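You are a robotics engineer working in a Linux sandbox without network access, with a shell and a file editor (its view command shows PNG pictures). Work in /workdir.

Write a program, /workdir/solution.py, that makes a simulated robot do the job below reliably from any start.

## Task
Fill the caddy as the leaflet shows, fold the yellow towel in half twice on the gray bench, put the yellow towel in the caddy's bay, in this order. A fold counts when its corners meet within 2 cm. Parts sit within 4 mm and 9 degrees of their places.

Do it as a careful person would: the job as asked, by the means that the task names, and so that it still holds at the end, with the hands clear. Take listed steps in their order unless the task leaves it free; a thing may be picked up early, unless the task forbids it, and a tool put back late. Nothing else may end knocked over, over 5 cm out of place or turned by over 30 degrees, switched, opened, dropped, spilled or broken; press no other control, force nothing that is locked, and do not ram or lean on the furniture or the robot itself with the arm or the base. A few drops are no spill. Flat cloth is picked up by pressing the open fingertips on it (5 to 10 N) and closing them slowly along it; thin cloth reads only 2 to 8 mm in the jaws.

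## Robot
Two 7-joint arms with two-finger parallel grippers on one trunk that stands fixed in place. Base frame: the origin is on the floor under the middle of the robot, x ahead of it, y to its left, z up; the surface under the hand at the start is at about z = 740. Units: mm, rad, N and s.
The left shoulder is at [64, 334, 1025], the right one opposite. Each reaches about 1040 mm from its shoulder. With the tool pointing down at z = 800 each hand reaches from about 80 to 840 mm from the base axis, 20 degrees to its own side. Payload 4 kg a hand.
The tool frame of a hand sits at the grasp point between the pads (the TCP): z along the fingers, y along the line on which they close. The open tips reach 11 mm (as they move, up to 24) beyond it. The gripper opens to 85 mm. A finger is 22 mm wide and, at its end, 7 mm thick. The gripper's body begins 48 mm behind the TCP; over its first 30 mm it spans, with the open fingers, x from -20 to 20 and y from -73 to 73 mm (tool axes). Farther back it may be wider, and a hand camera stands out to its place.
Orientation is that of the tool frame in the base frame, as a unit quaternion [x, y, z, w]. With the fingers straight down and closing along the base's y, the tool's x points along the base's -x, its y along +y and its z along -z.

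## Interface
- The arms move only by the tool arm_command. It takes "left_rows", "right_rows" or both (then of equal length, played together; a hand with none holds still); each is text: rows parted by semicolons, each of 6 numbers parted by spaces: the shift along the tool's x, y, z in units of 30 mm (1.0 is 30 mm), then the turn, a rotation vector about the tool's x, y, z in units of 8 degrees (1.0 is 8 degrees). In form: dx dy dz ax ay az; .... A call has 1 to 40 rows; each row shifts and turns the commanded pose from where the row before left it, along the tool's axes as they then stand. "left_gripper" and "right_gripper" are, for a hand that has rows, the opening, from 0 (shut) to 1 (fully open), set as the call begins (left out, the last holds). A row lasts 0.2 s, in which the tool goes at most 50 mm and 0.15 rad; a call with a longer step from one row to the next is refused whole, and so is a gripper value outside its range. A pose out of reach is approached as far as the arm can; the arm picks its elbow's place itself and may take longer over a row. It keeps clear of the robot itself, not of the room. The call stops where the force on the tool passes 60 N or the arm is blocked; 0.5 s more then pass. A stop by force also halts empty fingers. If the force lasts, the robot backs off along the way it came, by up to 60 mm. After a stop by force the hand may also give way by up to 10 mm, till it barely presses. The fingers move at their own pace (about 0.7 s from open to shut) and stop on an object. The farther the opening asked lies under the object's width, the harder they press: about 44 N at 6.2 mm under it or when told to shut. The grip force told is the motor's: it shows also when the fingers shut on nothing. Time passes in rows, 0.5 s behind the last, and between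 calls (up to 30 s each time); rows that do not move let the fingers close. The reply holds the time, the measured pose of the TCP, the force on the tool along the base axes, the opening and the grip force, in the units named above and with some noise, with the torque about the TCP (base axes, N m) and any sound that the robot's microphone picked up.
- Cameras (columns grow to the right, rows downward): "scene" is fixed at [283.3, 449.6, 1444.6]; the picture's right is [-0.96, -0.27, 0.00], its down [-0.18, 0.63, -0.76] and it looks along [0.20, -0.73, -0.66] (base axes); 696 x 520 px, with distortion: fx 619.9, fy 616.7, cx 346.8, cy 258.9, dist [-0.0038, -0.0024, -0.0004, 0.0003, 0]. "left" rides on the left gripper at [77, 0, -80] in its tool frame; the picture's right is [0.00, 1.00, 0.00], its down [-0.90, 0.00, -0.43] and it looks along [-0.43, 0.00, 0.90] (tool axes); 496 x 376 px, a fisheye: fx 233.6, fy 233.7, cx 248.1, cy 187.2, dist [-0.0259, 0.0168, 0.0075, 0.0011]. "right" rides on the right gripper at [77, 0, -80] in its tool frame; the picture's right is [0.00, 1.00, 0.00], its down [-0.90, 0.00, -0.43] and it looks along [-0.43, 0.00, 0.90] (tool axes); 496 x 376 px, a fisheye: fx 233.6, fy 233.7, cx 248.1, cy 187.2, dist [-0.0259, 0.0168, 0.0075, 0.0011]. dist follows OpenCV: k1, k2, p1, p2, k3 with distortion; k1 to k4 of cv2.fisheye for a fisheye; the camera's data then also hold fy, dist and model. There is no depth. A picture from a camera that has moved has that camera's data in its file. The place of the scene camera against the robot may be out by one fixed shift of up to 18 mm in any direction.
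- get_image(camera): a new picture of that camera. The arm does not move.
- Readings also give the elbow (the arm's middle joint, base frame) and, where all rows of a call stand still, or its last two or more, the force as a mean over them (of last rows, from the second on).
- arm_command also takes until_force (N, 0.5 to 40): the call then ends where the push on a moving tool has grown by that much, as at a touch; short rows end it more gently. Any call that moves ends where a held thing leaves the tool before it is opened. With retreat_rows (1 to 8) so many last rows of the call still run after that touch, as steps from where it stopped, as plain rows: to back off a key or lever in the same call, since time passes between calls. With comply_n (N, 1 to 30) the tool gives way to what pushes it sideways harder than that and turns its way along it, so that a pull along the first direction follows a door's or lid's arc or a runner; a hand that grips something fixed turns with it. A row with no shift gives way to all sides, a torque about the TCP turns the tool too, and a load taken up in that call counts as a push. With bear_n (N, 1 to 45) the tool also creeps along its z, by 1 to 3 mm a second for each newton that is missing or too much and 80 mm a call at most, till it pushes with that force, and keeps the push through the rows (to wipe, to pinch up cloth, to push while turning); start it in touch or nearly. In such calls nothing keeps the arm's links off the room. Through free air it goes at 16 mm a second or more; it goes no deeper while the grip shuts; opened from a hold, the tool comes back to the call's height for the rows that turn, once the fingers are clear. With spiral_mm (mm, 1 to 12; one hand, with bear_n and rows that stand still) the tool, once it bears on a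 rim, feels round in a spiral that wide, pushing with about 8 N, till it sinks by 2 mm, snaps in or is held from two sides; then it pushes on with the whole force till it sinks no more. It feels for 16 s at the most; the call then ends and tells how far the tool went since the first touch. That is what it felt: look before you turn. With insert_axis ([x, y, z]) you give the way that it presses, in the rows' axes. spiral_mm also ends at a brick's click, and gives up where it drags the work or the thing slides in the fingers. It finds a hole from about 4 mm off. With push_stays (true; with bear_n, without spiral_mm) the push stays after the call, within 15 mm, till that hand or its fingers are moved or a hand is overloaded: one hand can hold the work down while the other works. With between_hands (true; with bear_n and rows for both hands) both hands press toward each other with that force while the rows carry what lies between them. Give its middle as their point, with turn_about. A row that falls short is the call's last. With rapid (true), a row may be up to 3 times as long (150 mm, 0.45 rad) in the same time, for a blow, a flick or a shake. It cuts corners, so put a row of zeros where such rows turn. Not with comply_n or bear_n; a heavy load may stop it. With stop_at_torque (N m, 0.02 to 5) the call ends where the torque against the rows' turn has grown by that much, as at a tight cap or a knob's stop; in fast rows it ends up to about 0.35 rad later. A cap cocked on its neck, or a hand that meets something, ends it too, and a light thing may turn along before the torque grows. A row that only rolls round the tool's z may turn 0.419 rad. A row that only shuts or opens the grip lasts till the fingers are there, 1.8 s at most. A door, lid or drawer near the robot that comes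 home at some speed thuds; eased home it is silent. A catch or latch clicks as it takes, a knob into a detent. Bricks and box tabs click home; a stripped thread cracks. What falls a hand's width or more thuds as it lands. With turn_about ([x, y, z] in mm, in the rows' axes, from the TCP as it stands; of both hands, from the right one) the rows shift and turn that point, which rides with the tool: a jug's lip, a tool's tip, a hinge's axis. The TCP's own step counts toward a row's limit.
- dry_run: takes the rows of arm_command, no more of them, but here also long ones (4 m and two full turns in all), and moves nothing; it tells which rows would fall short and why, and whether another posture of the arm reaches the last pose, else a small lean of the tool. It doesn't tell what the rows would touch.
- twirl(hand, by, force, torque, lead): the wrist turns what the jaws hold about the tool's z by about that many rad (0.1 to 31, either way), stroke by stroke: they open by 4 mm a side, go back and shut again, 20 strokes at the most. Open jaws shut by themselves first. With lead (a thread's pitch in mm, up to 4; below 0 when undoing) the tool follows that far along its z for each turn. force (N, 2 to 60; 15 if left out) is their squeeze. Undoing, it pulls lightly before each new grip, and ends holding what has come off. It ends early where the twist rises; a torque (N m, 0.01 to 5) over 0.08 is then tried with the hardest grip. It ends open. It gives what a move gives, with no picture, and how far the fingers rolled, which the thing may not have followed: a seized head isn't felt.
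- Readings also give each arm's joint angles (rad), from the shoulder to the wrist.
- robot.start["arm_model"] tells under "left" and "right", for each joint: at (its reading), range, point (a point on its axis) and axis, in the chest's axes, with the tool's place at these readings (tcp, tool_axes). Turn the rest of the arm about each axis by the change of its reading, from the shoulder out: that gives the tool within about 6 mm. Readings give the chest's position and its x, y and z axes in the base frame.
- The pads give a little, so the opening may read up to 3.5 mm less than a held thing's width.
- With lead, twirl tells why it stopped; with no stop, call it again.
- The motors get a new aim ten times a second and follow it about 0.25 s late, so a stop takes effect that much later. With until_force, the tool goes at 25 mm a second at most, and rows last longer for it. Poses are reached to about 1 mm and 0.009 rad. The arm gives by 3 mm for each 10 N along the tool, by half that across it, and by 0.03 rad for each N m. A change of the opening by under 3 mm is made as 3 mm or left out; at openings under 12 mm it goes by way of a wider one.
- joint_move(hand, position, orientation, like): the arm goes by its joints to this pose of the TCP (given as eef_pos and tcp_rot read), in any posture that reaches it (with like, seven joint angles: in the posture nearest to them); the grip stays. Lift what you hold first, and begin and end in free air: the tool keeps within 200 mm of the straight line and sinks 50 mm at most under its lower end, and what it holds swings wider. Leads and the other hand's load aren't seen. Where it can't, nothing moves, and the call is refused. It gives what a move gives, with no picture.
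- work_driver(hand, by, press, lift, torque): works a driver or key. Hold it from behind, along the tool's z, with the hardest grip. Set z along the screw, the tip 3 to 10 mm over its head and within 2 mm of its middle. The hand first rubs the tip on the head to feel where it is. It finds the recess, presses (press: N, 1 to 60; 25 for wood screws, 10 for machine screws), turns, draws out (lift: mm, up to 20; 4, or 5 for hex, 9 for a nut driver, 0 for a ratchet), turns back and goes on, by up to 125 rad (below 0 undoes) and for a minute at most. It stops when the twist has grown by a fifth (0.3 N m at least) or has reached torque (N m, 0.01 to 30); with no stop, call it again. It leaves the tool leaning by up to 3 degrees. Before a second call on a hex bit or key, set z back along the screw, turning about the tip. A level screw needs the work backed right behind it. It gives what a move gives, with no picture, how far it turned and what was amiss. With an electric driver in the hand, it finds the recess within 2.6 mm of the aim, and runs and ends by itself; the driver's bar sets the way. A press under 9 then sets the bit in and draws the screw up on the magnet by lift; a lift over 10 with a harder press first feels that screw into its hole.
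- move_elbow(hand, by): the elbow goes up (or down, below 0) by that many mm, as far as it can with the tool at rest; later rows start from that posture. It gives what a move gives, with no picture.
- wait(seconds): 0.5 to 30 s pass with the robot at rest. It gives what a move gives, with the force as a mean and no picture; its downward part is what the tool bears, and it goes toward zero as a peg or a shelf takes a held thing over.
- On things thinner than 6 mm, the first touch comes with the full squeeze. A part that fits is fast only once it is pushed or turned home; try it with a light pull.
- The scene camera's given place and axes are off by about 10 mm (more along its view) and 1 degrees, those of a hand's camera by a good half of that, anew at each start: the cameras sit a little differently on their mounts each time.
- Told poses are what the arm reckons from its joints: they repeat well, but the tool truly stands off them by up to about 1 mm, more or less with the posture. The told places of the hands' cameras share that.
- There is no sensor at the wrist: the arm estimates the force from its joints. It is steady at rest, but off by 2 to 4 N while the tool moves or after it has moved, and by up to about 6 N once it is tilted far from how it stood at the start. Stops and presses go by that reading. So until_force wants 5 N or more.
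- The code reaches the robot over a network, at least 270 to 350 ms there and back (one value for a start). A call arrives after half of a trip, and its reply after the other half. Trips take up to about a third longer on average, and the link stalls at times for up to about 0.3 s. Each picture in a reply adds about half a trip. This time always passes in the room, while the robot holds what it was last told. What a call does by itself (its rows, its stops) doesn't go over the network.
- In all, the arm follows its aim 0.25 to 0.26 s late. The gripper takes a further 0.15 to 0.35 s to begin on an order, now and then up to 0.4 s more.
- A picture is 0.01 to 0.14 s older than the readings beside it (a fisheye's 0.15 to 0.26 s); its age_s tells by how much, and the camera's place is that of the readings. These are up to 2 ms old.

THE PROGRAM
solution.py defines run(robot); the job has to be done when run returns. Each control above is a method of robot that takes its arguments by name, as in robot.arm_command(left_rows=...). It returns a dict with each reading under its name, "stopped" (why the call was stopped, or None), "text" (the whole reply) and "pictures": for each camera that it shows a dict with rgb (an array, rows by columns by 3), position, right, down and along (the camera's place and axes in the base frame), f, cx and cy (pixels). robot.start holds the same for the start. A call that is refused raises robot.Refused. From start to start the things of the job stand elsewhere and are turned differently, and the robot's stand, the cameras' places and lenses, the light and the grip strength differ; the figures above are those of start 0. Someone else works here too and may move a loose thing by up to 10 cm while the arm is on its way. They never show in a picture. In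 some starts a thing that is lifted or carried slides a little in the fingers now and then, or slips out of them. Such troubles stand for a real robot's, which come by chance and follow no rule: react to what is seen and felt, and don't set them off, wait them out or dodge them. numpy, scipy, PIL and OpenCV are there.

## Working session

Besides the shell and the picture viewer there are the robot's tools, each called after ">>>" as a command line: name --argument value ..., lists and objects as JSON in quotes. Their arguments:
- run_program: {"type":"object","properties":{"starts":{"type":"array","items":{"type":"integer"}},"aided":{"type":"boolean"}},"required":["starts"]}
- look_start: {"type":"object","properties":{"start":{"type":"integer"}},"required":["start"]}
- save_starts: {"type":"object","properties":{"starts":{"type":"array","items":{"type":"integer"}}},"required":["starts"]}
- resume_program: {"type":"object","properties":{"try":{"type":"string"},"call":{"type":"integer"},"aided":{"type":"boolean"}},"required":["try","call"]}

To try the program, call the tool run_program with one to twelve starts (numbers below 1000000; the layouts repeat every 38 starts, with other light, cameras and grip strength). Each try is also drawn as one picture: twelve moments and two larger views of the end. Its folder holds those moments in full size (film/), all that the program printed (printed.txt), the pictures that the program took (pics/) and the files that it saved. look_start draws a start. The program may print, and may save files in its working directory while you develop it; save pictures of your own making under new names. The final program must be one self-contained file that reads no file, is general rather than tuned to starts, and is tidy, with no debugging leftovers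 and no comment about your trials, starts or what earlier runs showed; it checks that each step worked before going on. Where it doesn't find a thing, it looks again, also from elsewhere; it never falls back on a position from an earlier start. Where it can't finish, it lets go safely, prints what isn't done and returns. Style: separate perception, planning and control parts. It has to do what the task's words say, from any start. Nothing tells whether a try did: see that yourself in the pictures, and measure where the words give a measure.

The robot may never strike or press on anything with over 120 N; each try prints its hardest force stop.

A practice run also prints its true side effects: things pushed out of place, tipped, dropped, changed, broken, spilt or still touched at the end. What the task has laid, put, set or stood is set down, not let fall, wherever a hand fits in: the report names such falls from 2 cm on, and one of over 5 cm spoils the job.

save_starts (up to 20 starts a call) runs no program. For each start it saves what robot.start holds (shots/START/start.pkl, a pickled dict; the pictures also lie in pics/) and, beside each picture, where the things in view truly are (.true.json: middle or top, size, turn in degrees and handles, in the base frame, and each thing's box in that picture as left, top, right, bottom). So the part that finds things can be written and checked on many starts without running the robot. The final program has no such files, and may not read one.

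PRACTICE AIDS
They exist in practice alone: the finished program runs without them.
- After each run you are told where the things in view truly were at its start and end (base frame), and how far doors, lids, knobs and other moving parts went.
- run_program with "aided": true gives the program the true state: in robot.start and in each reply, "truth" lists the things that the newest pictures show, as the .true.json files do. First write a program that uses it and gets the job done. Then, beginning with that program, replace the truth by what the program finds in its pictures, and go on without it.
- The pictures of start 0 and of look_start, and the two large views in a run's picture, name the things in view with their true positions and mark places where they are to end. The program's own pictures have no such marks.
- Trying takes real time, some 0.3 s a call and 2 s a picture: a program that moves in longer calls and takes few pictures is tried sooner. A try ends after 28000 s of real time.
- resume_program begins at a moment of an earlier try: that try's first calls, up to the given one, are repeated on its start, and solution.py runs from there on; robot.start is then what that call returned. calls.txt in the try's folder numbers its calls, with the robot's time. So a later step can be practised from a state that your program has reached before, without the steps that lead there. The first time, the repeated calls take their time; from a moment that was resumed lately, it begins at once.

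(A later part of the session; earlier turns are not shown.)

```bash
cd /workdir; ls runs | tail -12; for s in 200 210; do echo == $s; cat runs/066_start$s/log.txt | cut -c1-220 | tail -70; done
```

```text
064_start1000
064_start1001
064_start1002
064_start97
065_start1000
065_start1002
065_start29
065_start8
066_start200
066_start205
066_start210
066_start219
== 200
#246 img right
> confirm round stamp True 0.57 err[ 0.1 -1.8  0.2] tilt 96.9/96
  #247 arm_c t560.1 r1095 r[ 459.9 -371.   821.8] F[ 1.4 -0.4  0.9] w42.1/0 q[ 0.2  1.8 -0.8  1.2 -0.4]  
  #248 arm_c t563.4 r1101 r[ 459.  -371.   766.8] F[ 2.1  0.1 -0.3] w42.1/0 q[ 0.2  1.8 -0.8  1.1 -0.3] {'until_force': 12} 
#249 img right
> confirm round stamp True 0.38 err[-0.3 -5.1  0.2] tilt 96.9/96
> confirm round stamp True 0.47 err[-0.1 -2.5  0.2] tilt 96.9/96
  #250 arm_c t565.6 r1105 r[ 459.8 -372.4  766.7] F[ 2.  -0.2 -0.6] w42.1/0 q[ 0.2  1.8 -0.8  1.1 -0.3]  
  #251 arm_c t567.3 r1107 r[ 459.7 -372.3  766.6] F[ 2.  -0.1 -0.6] w19.6/42 q[ 0.2  1.8 -0.8  1.1 -0.3] {'right_gripper': 0.0} 
  #252 arm_c t568.7 r1110 r[ 459.6 -372.1  792.3] F[ 1.6  0.5 -1. ] w19.6/42 q[ 0.2  1.8 -0.8  1.1 -0.4]  
  #253 arm_c t573.6 r1120 r[ 581.  -710.7  830.6] F[-1.6 -1.  -1.3] w19.6/42 q[ 1.   0.9  0.   1.3 -1.7]  
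#254 img right
> held slid [ 3.3 -0.   2.6] L0.64 err[-0.6 -2.4  2.8] tilt 3.8/1
  #255 arm_c t575.6 r1125 r[ 582.1 -710.7  830.9] F[-1.8 -1.4 -1.3] w19.6/41 q[ 0.9  0.9 -0.   1.3 -1.7]  
  #256 arm_c t578.3 r1132 r[ 582.1 -711.   797.1] F[-0.8 -1.  -0.7] w19.6/42 q[ 0.9  0.9 -0.   1.2 -1.7] {'until_force': 7} stopped in row 2 (right hand): the force on the tool changed by as much as 
  #257 arm_c t580.0 r1135 r[ 582.  -710.3  796.3] F[-0.7 -0.4 -0.9] w19.6/42 q[ 0.9  0.9 -0.   1.2 -1.8] {'until_force': 14} stopped in row 1 (right hand): the force on the tool changed by as much as 
  #258 arm_c t581.0 r1137 r[ 582.  -710.2  796.3] F[-0.2 -0.6  0. ] w19.6/42 q[ 0.9  0.9 -0.   1.2 -1.8]  
  #259 arm_c t582.5 r1139 r[ 581.6 -710.   795.9] F[-1.4  0.4 -2.5] w32.0/0 q[ 0.9  0.9 -0.   1.2 -1.7] {'right_gripper': 0.38} 
  #260 arm_c t584.5 r1142 r[ 581.6 -710.3  880.8] F[-1.5 -0.1 -1.2] w32.0/0 q[ 1.   0.9  0.   1.3 -1.7]  
#261 img right
  #262 move_ t587.4 r1147 r[ 581.4 -710.5  881.1] F[-0.4 -0.8 -1.1] w32.0/0 q[ 0.3  0.9  0.6  1.4 -2. ] {'by': 52.9} 
  #263 arm_c t589.2 r1149 r[ 503.6 -665.5  880.8] F[-1.4 -2.1 -0.8] w32.0/0 q[ 0.3  1.3  0.7  1.2 -2.2]  
#264 img right
> confirm round stamp False 0.00 err[-31.  39.  14.] tilt 0.0/96
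!! round stamp: it is not as it was set down
  #265 arm_c t591.6 r1154 r[ 503.6 -665.7  880.7] F[-1.6 -2.3 -0.2] w48.1/0 q[ 0.3  1.3  0.7  1.2 -2.2] {'right_gripper': 0.56} 
  #266 arm_c t592.9 r1156 r[ 503.5 -665.8  901.1] F[-2.3 -1.5 -0.3] w48.1/0 q[ 0.3  1.3  0.6  1.2 -2.1]  
  #267 arm_c t596.0 r1159 r[ 524.5 -706.7  980.5] F[-2.4 -0.1 -3.1] w48.1/0 q[ 0.1  1.  -0.1  1.4 -2.1]  
#268 img right
  #269 arm_c t600.2 r1165 r[ 587.6 -730.4  967.5] F[-2.6 -1.2 -2.7] w48.1/0 q[-0.1  0.8  0.2  1.4 -1. ]  
#270 img right
  #271 arm_c t605.4 r1170 r[ 578.9 -674.9  979.5] F[-0.2  1.4 -2.5] w48.1/0 q[-0.6  0.8  0.4  1.5  1.2]  
#272 img right
> seek round stamp True 0.70 err[ 0.1 -2.2  0.2] tilt 96.9/96
>> PLAN round stamp 2.9 [ 593.5 -753.7  766.9] -55/3 -> [ 505.6 -648.3  766.9] 30/3 48
  #273 arm_c t612.8 r1181 r[ 593.7 -753.4  836.9] F[-1.3  0.1 -1.1] w48.1/0 q[-0.2  0.8  0.2  1.2 -0.4] {'right_gripper': 0.56} 
#274 img right
> confirm round stamp True 0.59 err[-0.1 -1.5  0.2] tilt 96.9/96
  #275 arm_c t614.7 r1184 r[ 592.9 -753.2  822.6] F[-0.1  0.7  0.1] w48.1/0 q[-0.2  0.8  0.2  1.2 -0.4]  
  #276 arm_c t618.0 r1188 r[ 593.6 -753.   766.6] F[-1.3 -0.2 -0.7] w48.1/0 q[-0.2  0.9  0.2  1.1 -0.4] {'until_force': 12} 
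#277 img right
> confirm round stamp True 0.46 err[-0.8 -1.5  0.2] tilt 96.9/96
> confirm round stamp True 0.53 err[-0.6 -1.6  0.2] tilt 96.9/96
  #278 arm_c t621.3 r1192 r[ 593.6 -753.1  766.9] F[-1.  -0.2 -0.4] w26.0/42 q[-0.2  0.9  0.2  1.1 -0.4] {'right_gripper': 0.0} 
  #279 arm_c t622.8 r1194 r[ 593.5 -753.4  792.5] F[ 0.2  0.8 -0.5] w26.0/42 q[-0.2  0.9  0.2  1.1 -0.4]  
  #280 arm_c t626.7 r1198 r[ 506.5 -648.4  812.3] F[ 0.8 -0.3 -1.3] w26.0/42 q[-0.6  1.5  0.5  0.9  0.8]  
#281 img right
> held same [ 0. -0.  0.] L0.42 err[ 0.6 -0.3 -0.1] tilt 96.9/96
  #282 arm_c t628.7 r1202 r[ 506.4 -648.5  812.2] F[ 0.9 -0.3 -1.1] w26.0/43 q[-0.6  1.5  0.5  0.9  0.8]  
  #283 arm_c t631.4 r1206 r[ 505.5 -647.1  774.1] F[-0.4 -2.1  0.4] w26.0/41 q[-0.6  1.5  0.5  0.9  0.8] {'until_force': 7} stopped in row 2 (right hand): the force on the tool changed by as much as 
  #284 arm_c t633.0 r1208 r[ 506.5 -647.9  773.3] F[-0.3 -0.8  0.2] w25.5/41 q[-0.6  1.5  0.5  0.9  0.8] {'until_force': 14} stopped in row 1 (right hand): the force on the tool changed by as much as 
  #285 arm_c t634.0 r1210 r[ 506.5 -647.9  773.3] F[ 0.  -0.9 -0.3] w25.5/42 q[-0.6  1.5  0.5  0.9  0.8]  
  #286 arm_c t635.4 r1213 r[ 506.5 -647.9  773.3] F[ 0.1 -0.9 -0.5] w38.4/0 q[-0.6  1.5  0.5  0.9  0.8] {'right_gripper': 0.45} 
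  #287 arm_c t637.5 r1215 r[ 505.6 -648.4  858.3] F[-0.2 -0.6 -1.5] w38.4/0 q[-0.6  1.4  0.5  1.   0.8]  
#288 img right
  #289 arm_c t639.7 r1218 r[ 460.4 -570.4  858. ] F[-0.8 -2.  -0.7] w38.4/0 q[-0.6  1.7  0.4  0.9  0.7]  
#290 img right
> confirm round stamp False 0.00 err[-4.   1.  -8.8] tilt 96.9/96
!! round stamp: it is not as it was set down
  #291 arm_c t642.0 r1221 r[ 460.5 -570.5  857.9] F[-0.9 -1.8 -0.8] w54.5/0 q[-0.6  1.7  0.4  0.9  0.7] {'right_gripper': 0.64} 
  #292 arm_c t643.3 r1223 r[ 461.1 -570.4  880.5] F[-0.4 -1.  -0.5] w54.5/0 q[-0.7  1.7  0.4  0.9  0.7]  
  #293 arm_c t649.6 r1230 r[ 449.3 -632.6  979.5] F[-0.8 -0.1 -1.8] w54.5/0 q[ 0.2  1.4 -0.1  1.2 -2.1]  
#294 img right
  #295 arm_c t654.3 r1237 r[ 519.6 -692.   979.4] F[-1.3  0.6 -1.5] w54.5/0 q[-0.2  1.   0.1  1.4 -0.5]  
#296 img right
  #297 arm_c t658.9 r1245 r[ 503.7 -601.1  979.3] F[-1.6  0.5 -1. ] w54.5/0 q[-0.7  1.3  0.4  1.3  1. ]  
#298 img right
> seek round stamp True 0.62 err[ 0.2 -1.7  0.6] tilt 94.8/96
!! enough
  #299 arm_c t663.5 r1254 r[ 400.2 -559.7 1090.2] F[-0.8 -1.5 -0.1] w54.5/0 q[-0.6  1.4  0.2  1.5  0.6]  
== 210
#209 img right
  #210 arm_c t572.8 r1011 r[ 382.6 -502.1  980. ] F[-2.   1.4 -2. ] w16.0/0 q[ 0.8  1.9 -0.2  1.1 -0.3]  
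#211 img right
  #212 arm_c t577.4 r1020 r[ 367.  -412.6  980.1] F[-0.3  0.8  1.5] w16.0/0 q[ 0.5  2.  -0.   1.1  1.1]  
#213 img right
> inhole square stamp -0.07 err[-13.7  40.5   6. ] tilt 3.7/0 yaw 15.1
> seek square stamp True 0.67 err[-0.1 -0.3  0. ] tilt 0.0/0 yaw 1.5
>> PLAN square stamp 1.3 [ 359.5 -465.3  796.7] -61/-15 -> [ 346.9 -422.7  802.7] -48/-15 42
  #214 arm_c t583.3 r1031 r[ 359.  -465.   866.3] F[-2.8  1.5  0.7] w42.1/0 q[ 0.8  2.  -0.5  1.1  0. ] {'right_gripper': 0.49} 
#215 img right
> confirm square stamp True 0.63 err[-0.3  0.2  0. ] tilt 0.0/0 yaw 0.3
  #216 arm_c t585.2 r1035 r[ 358.5 -464.3  852.1] F[-0.3  2.   0.1] w42.1/0 q[ 0.8  2.  -0.6  1.1  0. ]  
  #217 arm_c t588.5 r1041 r[ 358.9 -464.5  796.4] F[-3.   1.6  1.3] w42.1/0 q[ 0.7  2.  -0.7  0.9  0.1] {'until_force': 12} 
#218 img right
> confirm square stamp True 0.60 err[-0.2  0.2  0. ] tilt 0.0/0 yaw -0.3
> confirm square stamp True 0.65 err[-0.2  0.3  0. ] tilt 0.0/0 yaw -0.0
  #219 arm_c t591.0 r1046 r[ 359.  -464.5  796.6] F[-3.   1.7  1.5] w19.5/44 q[ 0.7  2.  -0.7  0.9  0.1] {'right_gripper': 0.0} 
  #220 arm_c t592.4 r1049 r[ 358.6 -465.1  822.1] F[-0.6  2.2 -1.3] w19.5/44 q[ 0.8  2.  -0.6  1.   0.1]  
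  #221 arm_c t594.9 r1053 r[ 346.6 -422.   848. ] F[-2.9  2.   0.4] w19.5/44 q[ 0.8  2.1 -0.5  1.   0.1]  
#222 img right
> held same [-0.  0. -0.] L0.47 err[-0.4  0.3  0.6] tilt 0.1/0 yaw -0.0
> caddy True [453.7, -315.95] 12.06 [454.0, -316.0, 755.0] 12.0
  #223 arm_c t597.0 r1059 r[ 346.8 -423.1  847.9] F[-2.6  2.   0.3] w19.5/44 q[ 0.8  2.1 -0.5  1.   0.1]  
  #224 arm_c t600.0 r1065 r[ 346.  -422.8  802.5] F[-2.9  1.   0.8] w19.5/44 q[ 0.7  2.1 -0.6  0.9  0.2] {'until_force': 8} stopped in row 3 (right hand): the force on the tool changed by as much as 
> lowered True [-0.8  0.   0.1]
  #225 arm_c t601.1 r1068 r[ 346.1 -422.5  802.5] F[-2.8  1.5  0.3] w19.5/44 q[ 0.7  2.1 -0.6  0.9  0.2]  
  #226 arm_c t602.6 r1070 r[ 346.1 -422.6  802.5] F[-2.7  1.5 -0.1] w32.0/0 q[ 0.7  2.1 -0.6  0.9  0.2] {'right_gripper': 0.38} 
  #227 arm_c t604.6 r1073 r[ 346.1 -423.2  887.8] F[-1.4  1.7 -1.1] w32.0/0 q[ 0.8  2.  -0.4  1.1  0.1]  
#228 img right
  #229 arm_c t606.8 r1077 r[ 412.4 -361.9  887.1] F[-3.6 -0.7  0.1] w32.0/0 q[ 0.8  1.9 -0.5  1.2 -0.1]  
#230 img right
> inhole square stamp 0.50 err[-0.4  0.6  0. ] tilt 0.6/0 yaw 0.0
> confirm_in_hole square stamp True 0.50 err[-0.4  0.6  0. ] tilt 0.6/0 yaw 0.0
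!! SEATED square stamp 606.8
  #231 arm_c t612.0 r1085 r[ 428.2 -681.   924.2] F[-0.7  1.6  0.3] w32.0/0 q[ 1.3  1.5 -0.8  1.4 -1.5]  
#232 img right
  #233 move_ t615.3 r1090 r[ 428.5 -680.8  924.6] F[-1.8  1.4 -0.3] w32.0/0 q[ 0.4  1.5 -0.3  1.1 -1.9] {'by': 81.1} 
  #234 arm_c t619.3 r1096 r[ 465.3 -720.1  923.8] F[-1.4  1.5  0.4] w32.0/0 q[-0.   1.2  0.   1.2 -0.3]  
#235 img right
  #236 arm_c t624.0 r1105 r[ 448.8 -668.5  924.4] F[-1.   1.6 -0.8] w32.0/0 q[-0.5  1.4  0.3  1.1  1.2]  
#237 img right
> seek texture roller True 0.73 err[-0.  -0.1 -0.2] tilt 90.0/90
>> PLAN texture roller 6.3 [ 452.9 -682.6  767.6] -90/35 -> [ 428.4 -401.1  797.6] 27/-55 42
  #238 arm_c t631.3 r1117 r[ 452.9 -682.5  837. ] F[-1.6  4.   0.5] w42.1/0 q[ 0.7  1.9  0.3  0.3 -1.4] {'right_gripper': 0.49} 
#239 img right
> confirm texture roller True 0.71 err[-0.2 -0.3 -0.2] tilt 90.0/90
  #240 arm_c t633.2 r1122 r[ 452.1 -683.3  822. ] F[-0.4  2.4  0.2] w42.1/0 q[ 0.7  1.9  0.3  0.3 -1.5]  
  #241 arm_c t636.4 r1127 r[ 452.3 -683.1  767.6] F[-0.3  3.7  0.3] w42.1/0 q[ 0.7  1.9  0.3  0.2 -1.5] {'until_force': 12} 
#242 img right
> confirm texture roller True 0.73 err[-0.2 -0.3 -0.2] tilt 90.0/90
> confirm texture roller True 0.76 err[-0.2 -0.3 -0.2] tilt 90.0/90
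  #243 arm_c t639.3 r1132 r[ 452.5 -683.1  767.8] F[-0.3  3.7  0.3] w19.9/44 q[ 0.7  1.9  0.3  0.2 -1.5] {'right_gripper': 0.0} 
  #244 arm_c t640.7 r1136 r[ 452.9 -682.6  792.4] F[ 1.1  2.5 -1.4] w19.9/44 q[ 0.7  1.9  0.3  0.2 -1.5]  
  #245 arm_c t643.4 r1141 r[ 446.7 -604.   860.4] F[-0.6  4.6 -0.2] w19.9/44 q[ 0.5  1.8  0.5  0.8 -1. ]  
  #246 arm_c t644.9 r1143 r[ 446.7 -604.2  860.5] F[-0.7  4.7  0.2] w28.5/0 q[ 0.5  1.8  0.5  0.8 -1. ] {'right_gripper': 0.33} 
  #247 arm_c t646.9 r1147 r[ 446.7 -604.2  860.4] F[-0.7  4.7  0.1] w0.0/35 q[ 0.5  1.8  0.5  0.8 -1. ] {'right_gripper': 0.0} 
#248 img right
!! DROP texture roller 8/24 t646.9 caddy [-194.9 -334.7   10. ] board [ -62.  -102.9   10. ] tilt 90
!! texture roller: dropped on purpose
  #249 arm_c t648.9 r1151 r[ 446.7 -604.2  860.4] F[-0.7  4.5  0.1] w16.0/0 q[ 0.5  1.8  0.5  0.8 -1. ] {'right_gripper': 0.19} 
  #250 arm_c t650.1 r1153 r[ 446.5 -604.1  880.6] F[-2.4  2.9 -0.6] w16.0/0 q[ 0.5  1.8  0.5  0.9 -1. ]  
  #251 arm_c t654.5 r1159 r[ 399.2 -584.1  979.9] F[-1.2  2.2 -0.3] w16.0/0 q[ 0.8  1.7 -0.3  1.2 -1.9]  
#252 img right
  #253 arm_c t659.1 r1166 r[ 469.2 -643.1  979.9] F[-2.1 -0.3  0.2] w16.0/0 q[ 0.3  1.4 -0.2  1.3 -0.3]  
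#254 img right
  #255 arm_c t663.8 r1172 r[ 452.9 -553.6  980.1] F[-0.1  1.3  0.3] w16.0/0 q[-0.1  1.6  0.1  1.2  1.2]  
#256 img right
> seek texture roller True 0.65 err[ 0.1 -0.2 -0.2] tilt 90.0/90
!! enough
  #257 arm_c t668.1 r1178 r[ 399.7 -560.1 1090.1] F[-0.9  0.9 -0.1] w16.0/0 q[-0.   1.4  0.   1.5  0.8]  
```

```bash
cd /workdir; for s in 200 210 205; do echo == $s; grep -n -E "brush|img" runs/066_start$s/log.txt | cut -c1-200 | grep -B1 brush | grep -v '^--' | head -60; done; cat src/90_dev.py
```

```text
== 200
32:#32 img right
36:> confirm slip brush True 0.48 err[ 0.8 -1.5  0. ] tilt 0.0/0
173:#127 img right
177:>> PLAN slip brush 0.6 [ 472.8 -432.5  850.4] -13/0 -> [ 503.2 -231.8  847.4] 15/0 33
179:#129 img right
180:> confirm slip brush False 0.48 err[-1.2 -5.5  0. ] tilt 0.0/4
181:!! slip brush: it is not where it was
189:#137 img right
190:> seek slip brush False None
192:#139 img right
193:> seek slip brush False None
195:#141 img right
196:> seek slip brush True 0.46 err[ 0.9 -2.1 -2.5] tilt 4.1/4
202:#147 img right
203:> seek slip brush False None
205:#149 img right
206:> seek slip brush True 0.46 err[ 0.9 -2.1 -2.5] tilt 4.1/4
212:#155 img right
213:> seek slip brush False None
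215:#157 img right
216:> seek slip brush True 0.46 err[ 0.9 -2.1 -2.5] tilt 4.1/4
222:#163 img right
223:> seek slip brush False None
225:#165 img right
226:> seek slip brush True 0.46 err[229.8 467.7 -45.6] tilt 123.0/4
232:#171 img right
233:> seek slip brush False None
235:#173 img right
236:> seek slip brush False None
238:#175 img right
239:> seek slip brush False None
241:#177 img right
242:> seek slip brush False None
244:#179 img right
245:> seek slip brush False None
246:!! FAILED the slip brush was not found
== 210
19:#19 img right
23:> confirm slip brush True 0.43 err[0.1 0.5 0. ] tilt 0.0/0
80:#57 img right
84:>> PLAN slip brush 1.4 [ 262.6 -541.9  849.9] -45/-15 -> [ 374.4 -387.2  846.9] -3/-15 33
86:#59 img right
87:> confirm slip brush True 0.48 err[1.6 0.4 0. ] tilt 0.0/0
90:#62 img right
91:> confirm slip brush False 0.48 err[1.6 0.4 0. ] tilt 0.0/0
92:!! slip brush: it is not where it was
101:#71 img right
102:> seek slip brush False None
105:#74 img right
106:> seek slip brush True 0.47 err[-0.3  0.3  0. ] tilt 0.0/0
113:#81 img right
114:> seek slip brush False None
117:#84 img right
118:> seek slip brush True 0.52 err[152.9 397.  -44.8] tilt 119.1/0
125:#91 img right
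126:> seek slip brush False None
128:#93 img right
129:> seek slip brush True 0.56 err[160.6 455.1  -9. ] tilt 0.0/0
135:#99 img right
136:> seek slip brush False None
138:#101 img right
139:> seek slip brush True 0.56 err[160.6 455.1  -9. ] tilt 0.0/0
145:#107 img right
146:> seek slip brush False None
148:#109 img right
149:> seek slip brush True 0.56 err[160.6 455.1  -9. ] tilt 0.0/0
155:#115 img right
156:> seek slip brush False None
158:#117 img right
159:> seek slip brush False None
161:#119 img right
162:> seek slip brush False None
164:#121 img right
165:> seek slip brush False None
167:#123 img right
168:> seek slip brush False None
169:!! FAILED the slip brush was not found
== 205
19:#19 img right
23:> confirm slip brush True 0.41 err[ 0.6 -0.7  0. ] tilt 0.0/0
188:#130 img right
192:>> PLAN slip brush 0.8 [ 360.6 -540.7  850.4] -29/0 -> [ 419.1 -428.   847.4] -15/0 33
194:#132 img right
195:> confirm slip brush True 0.50 err[1.5 0.4 0. ] tilt 0.0/0
198:#135 img right
199:> confirm slip brush True 0.31 err[ 2.  -1.1  0. ] tilt 0.0/0
200:> confirm slip brush True 0.39 err[ 0.4 -0.1  0. ] tilt 0.0/0
206:#141 img right
207:!! DROP slip brush 5/9 t278.0 caddy [ -51.9 -140.8   15. ] board [-32.1  65.1  15. ] tilt 90
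208:!! slip brush: dropped on purpose
216:#149 img right
217:> inhole slip brush 0.11 err[-52.2  87.2  60.9] tilt 7.7/90
218:> seek slip brush False None
220:#151 img right
221:> seek slip brush False None
223:#153 img right
224:> seek slip brush False None
226:#155 img right
227:> seek slip brush True 0.50 err[ 79.1 272.6  21.1] tilt 118.9/90
233:#161 img right
234:> seek slip brush False None
236:#163 img right
237:> seek slip brush True 0.50 err[ 79.1 272.6  21.1] tilt 118.9/90
243:#169 img right
244:> seek slip brush False None
246:#171 img right
247:> seek slip brush False None
249:#173 img right
250:> seek slip brush False None
252:#175 img right
253:> seek slip brush False None
255:#177 img right
256:> seek slip brush False None
258:#179 img right
259:> seek slip brush False None
260:!! FAILED the slip brush was not found
import builtins, os, time, pickle, json
np.set_printoptions(precision=1, suppress=True, linewidth=170)
_log = open('log.txt', 'w')
def log(*a): builtins.print(*a, file=_log, flush=True)
try: START = int(os.getcwd().split('start')[-1])
except ValueError: START = -1
class Spy:
    """wraps the robot: logs calls, keeps truth"""
    def __init__(s, robot):
        s.r = robot; s.start = robot.start; s.Refused = robot.Refused; s.t0 = time.time(); s.n = 0
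        s.truth = {}; s.rec = []; s.trace = []; s.last = robot.start; s.note(robot.start)
    def note(s, r):
        for t in r.get('truth') or []: s.truth[t['name']] = t
    def __getattr__(s, name):
        f = getattr(s.r, name)
        def g(**kw):
            r = f(**kw); s.n += 1; s.note(r)
            if name == 'get_image':
                log(f"#{s.n} img {kw['camera']}")
                s.rec.append(dict(n=s.n, camera=kw['camera'], truth=r.get('truth'), reading={k: v for k, v in s.last.items() if k not in ('pictures', 'text', 'truth', 'arm_model')}))
                pickle.dump(s.rec, open('rec.pkl', 'wb'))
            elif name != 'dry_run':
                s.last = r
                if 'yellow towel' in s.truth: s.trace.append(dict(n=s.n, t=r['time'], C=np.array(s.truth['yellow towel']['own_corners'], float), **{h: (np.array(r[h + '_eef_pos']), np.array(r[h + '_tcp_rot']), r[h + '_width']) for h in ('left', 'right')})); pickle.dump(s.trace, open('trace.pkl', 'wb'))
                hs = [h for h in ('left', 'right') if h + '_rows' in kw or kw.get('hand') == h]
                opts = {k: (round(v, 2) if isinstance(v, float) else v) for k, v in kw.items() if 'rows' not in k and k not in ('position', 'orientation', 'like', 'hand')}
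                if 'out of reach' in r['text'] or 'fell short' in r['text']: log('!! SHORT', [l[:160] for l in r['text'].split('\n') if 'reach' in l or 'short' in l][:1])
                extra = [l for l in r['text'].split('\n') if l and l.split(':')[0] not in r and not l.startswith('truth')]
                log(f"  #{s.n} {name[:5]} t{r['time']} r{time.time()-s.t0:.0f}", *[f"{h[0]}{np.array(r[h+'_eef_pos'])} F{np.array(r[h+'_wrist_force'])} w{r[h+'_width']}/{r[h+'_finger_force']:.0f} q{np.array(r[h+'_joint angles'])[2:]}" for h in hs], opts or '', (r['stopped'] or '')[:75], *extra)
            return r
        return g
    def at(s, name):
        t = s.truth[name]; return np.array(t.get('centre', t.get('top')), float)
def for_cam(c, R): return Pose(np.array(c, float) - R @ CAMERA_AT, R)
def wrapm(cls, name, after):
    f = getattr(cls, name)
    def g(self, *a, **k):
        r = f(self, *a, **k); after(self, r, *a, **k); return r
    setattr(cls, name, g)
```

```bash
cd /workdir; cat tmp/mv.py; python3 tmp/mv.py 3 1.0 066_start200:129,133,135 066_start210:59,62,67 066_start205:145,147,149; cat src/20_view.py; ls runs/066_start200
```

```text
import sys; sys.path.insert(0,'/workdir')
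from dev import *
# mv.py cols scale run:slice ...
ims=[];L=[]
for a in sys.argv[3:]:
    run,ns=a.split(':',1); V=views(run)
    V=eval('V['+ns+']') if ':' in ns else [v for v in V if v.n in eval(ns+',')]
    ims+=[v.rgb for v in V]; L+=[f'{run[4:]} {v.side[0]}{v.n}' for v in V]
show(ims,int(sys.argv[1]),float(sys.argv[2]),L)
# ============================================================================
# Perception: pictures
# ============================================================================

# Mean and spread of log(red / green), log(blue / green) and log(brightness), against the bench's.
COLOURS = {
    "bench": ((0.0, 0.0, -0.06), (0.03, 0.035, 0.17)),
    "wood": ((0.18, -0.28, 0.0), (0.05, 0.06, 0.28)),
    "shaded wood": ((0.28, -0.45, -0.7), (0.08, 0.08, 0.3)),
    "green": ((-0.36, -0.19, -0.35), (0.09, 0.07, 0.4)),
    "yellow": ((0.16, -0.68, -0.15), (0.08, 0.17, 0.35)),
    "red": ((0.93, -0.16, -0.55), (0.17, 0.08, 0.32)),
    "orange": ((0.54, -0.33, -0.37), (0.09, 0.07, 0.27)),
    "blue": ((-0.3, 0.42, -0.33), (0.13, 0.1, 0.33)),
    "bamboo": ((0.17, -0.35, -0.15), (0.065, 0.07, 0.35)),
    "brown": ((0.26, -0.17, -0.8), (0.065, 0.09, 0.33)),
    "black": ((0.07, -0.04, -0.95), (0.055, 0.075, 0.36)),
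    "white": ((0.02, -0.01, 0.15), (0.04, 0.045, 0.2)),
}
BACKDROP = ("bench", "wood", "green", "yellow")
WOODS = ("wood", "shaded wood")
DARKS = ("black", "brown", "shaded wood")  # these tint one another
DISTINCT = ("bench", "green", "yellow", "red", "orange", "blue", "brown", "black")


class View:
    """A picture of a hand's fisheye camera, with the camera's place corrected by `mount`."""

    def __init__(self, picture, mount, tool, opening):
        self.rgb = np.asarray(picture["rgb"], np.float32)
        self.focal = vec(picture["f"], picture["fy"])
        self.centre = vec(picture["cx"], picture["cy"])
        self.dist = np.array(picture["dist"], float)
        axes = np.array([picture["right"], picture["down"], picture["along"]], float).T
        self.told = Pose(picture["position"], Rotation.from_matrix(axes).as_matrix())
        self.tool, self.opening = tool, opening
        self._fits, self._tone, self._slopes = {}, None, None
        self.set_mount(mount)

    def set_mount(self, mount):
        self.camera = self.told @ Pose(mount[:3], rot_vector(np.radians(mount[3:])))
        self._margin = 3 if mount.any() else 41
        self._clear = self._ground = None

    def _stretch(self, angle):
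        square, k = angle * angle, self.dist
        return 1 + square * (k[0] + square * (k[1] + square * (k[2] + square * k[3])))

    def project(self, points):
        local = self.camera.local(points)
        off_axis = np.hypot(local[..., 0], local[..., 1]) + 1e-9
        angle = np.minimum(np.arctan2(off_axis, local[..., 2]), 1.5)
        return local[..., :2] * (angle * self._stretch(angle) / off_axis)[..., None] * self.focal + self.centre

    def rays(self, pixels):
        flat = (np.asarray(pixels, float) - self.centre) / self.focal
        radius = angle = np.linalg.norm(flat, axis=-1, keepdims=True) + 1e-9
        for _ in range(6):
            angle = radius / self._stretch(angle)
        return np.concatenate([flat * np.sin(angle) / radius, np.cos(angle)], axis=-1) @ self.camera.R.T

    def on_level(self, pixels, z):
        rays = self.rays(pixels)
        return self.camera.p + rays * (z - self.camera.p[2]) / np.minimum(rays[..., 2:], -0.05)

    def cover(self, shapes, grow=1):
        """Mask of the picture that convex shapes (each a set of points) take up."""
        mask = np.zeros(self.rgb.shape[:2], np.uint8)
        for points in shapes:
            if len(points) == 8 and np.ptp(points, axis=0).max() > 100:
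                points = np.linspace(points[:, None], points[None], 7).reshape(-1, 3)
            fill_hull(mask, self.project(points), 1)
        return cv2.dilate(mask, np.ones((grow, grow), np.uint8)) > 0

    @property
    def clear(self):
        """1 where the picture shows the room, 0 on the hand and outside the lens."""
        if self._clear is None:
            rows, columns = np.indices(self.rgb.shape[:2])
            lens = np.hypot(columns - self.centre[0], rows - self.centre[1]) < 1.04 * self.focal[0]
            hand = self.cover([self.tool.apply(box_corners(*box)) for box in hand_boxes(self.opening)[:9]],
                              self._margin)
            self._clear = (lens & ~hand).astype(np.float32)
        return self._clear

    @property
    def ground(self):
        """For each pixel, where its ray meets the bench's level."""
        if self._ground is None:
            self._ground = self.on_level(np.dstack(np.indices(self.rgb.shape[:2])[::-1]), BENCH_Z)
        return self._ground

    @property
    def tone(self):
        """The picture in the terms of COLOURS."""
        if self._tone is None:
            red, green, blue = cv2.split(cv2.GaussianBlur(self.rgb, (0, 0), 0.7) + 6)
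            light = (red + green + blue) / 3
            tone = np.log(cv2.merge([red / green, blue / green, light]))
            gray = (self.clear > 0) & (light > 80) & (np.maximum(red, green) < 255)
            usual = vec(0.07, -0.13, np.log(170))
            for spread in (0.2, 0.08, 0.05):
                gray &= np.abs(tone[..., :2] - usual[:2]).max(axis=-1) < spread
                if gray.sum() > 200:
                    usual = np.median(tone[gray], axis=0)
            self._tone = tone - usual.astype(np.float32)
        return self._tone

    @property
    def slopes(self):
        """The picture's gradients along its columns and rows."""
        if self._slopes is None:
            self._slopes = np.gradient(cv2.GaussianBlur(self.rgb, (0, 0), 0.9), axis=(1, 0))
        return self._slopes

    def fit(self, colour):
        """Log likelihood of each pixel under one colour."""
        if colour not in self._fits:
            mean, spread = (np.array(values, np.float32) for values in COLOURS[colour])
            miss = (((self.tone - mean) / spread) ** 2).sum(axis=-1)
            self._fits[colour] = -4.5 * np.log1p(miss / 6) - np.log(spread).sum()
        return self._fits[colour]

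    def evidence(self, colour, rivals):
        """From -1 to 1 for each pixel: does it show this colour rather than a rival? 0 where unseen."""
        best = np.max([self.fit(rival) - 1.5 * ({colour, rival} <= set(DARKS)) for rival in rivals if rival != colour],
                      axis=0)
        return np.tanh((self.fit(colour) - np.maximum(best, -1.0)) / 3) * self.clear

    def sample(self, image, points):
        return sample(image, self.project(points))


def sample(image, pixels):
    """Values of an image at pixels (n, m, 2); 0 outside of it."""
    return cv2.remap(image, np.asarray(pixels, np.float32), None, cv2.INTER_LINEAR)


def fill_hull(image, pixels, value):
    hull = cv2.convexHull(np.asarray(pixels, np.float32))
    cv2.fillConvexPoly(image, np.round(hull * 16).astype(np.int32), value, shift=4)


def disc(radius):
    size = 2 * int(radius) + 1
    return cv2.getStructuringElement(cv2.MORPH_ELLIPSE, (size, size))


class Grid:
    """A level raster in some frame; rows run along its x, columns along its y."""

    def __init__(self, x0, x1, y0, y1, step, frame=None):
        self.step, self.origin = step, vec(x0, y0)
        self.frame = frame or Pose(np.zeros(3))
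        self.x, self.y = np.meshgrid(np.arange(x0, x1, step), np.arange(y0, y1, step), indexing="ij")

    def points(self, z):
        return self.frame.apply(np.dstack([self.x, self.y, np.full(self.x.shape, z - self.frame.p[2])]))

    def place(self, row, column, z=BENCH_Z):
        return at_height(self.frame.apply(np.r_[self.origin + self.step * vec(row, column), 0]), z)

    def inside(self, x0, x1, y0, y1):
        return (self.x >= x0) & (self.x <= x1) & (self.y >= y0) & (self.y <= y1)

    def blend(self, views, images, z):
        """The mean of one image for each view, laid on the level z, over the views that see each cell."""
        points, total, weight = self.points(z), 0.0, 1e-3
        for view, image in zip(views, images):
            pixels = view.project(points)
            steep = np.clip(unit(view.camera.p - points)[..., 2], 0, 1) ** 3
            total = total + steep * sample(np.float32(image * view.clear), pixels)
            weight = weight + steep * sample(view.clear, pixels)
        return (total / weight).astype(np.float32)

    def evidence(self, views, colour, z):
        return self.blend(views, [view.evidence(colour, BACKDROP) for view in views], z)


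calls.txt
film
film.png
log.txt
pics
printed.txt
rec.pkl
solution.py
trace.pkl
```

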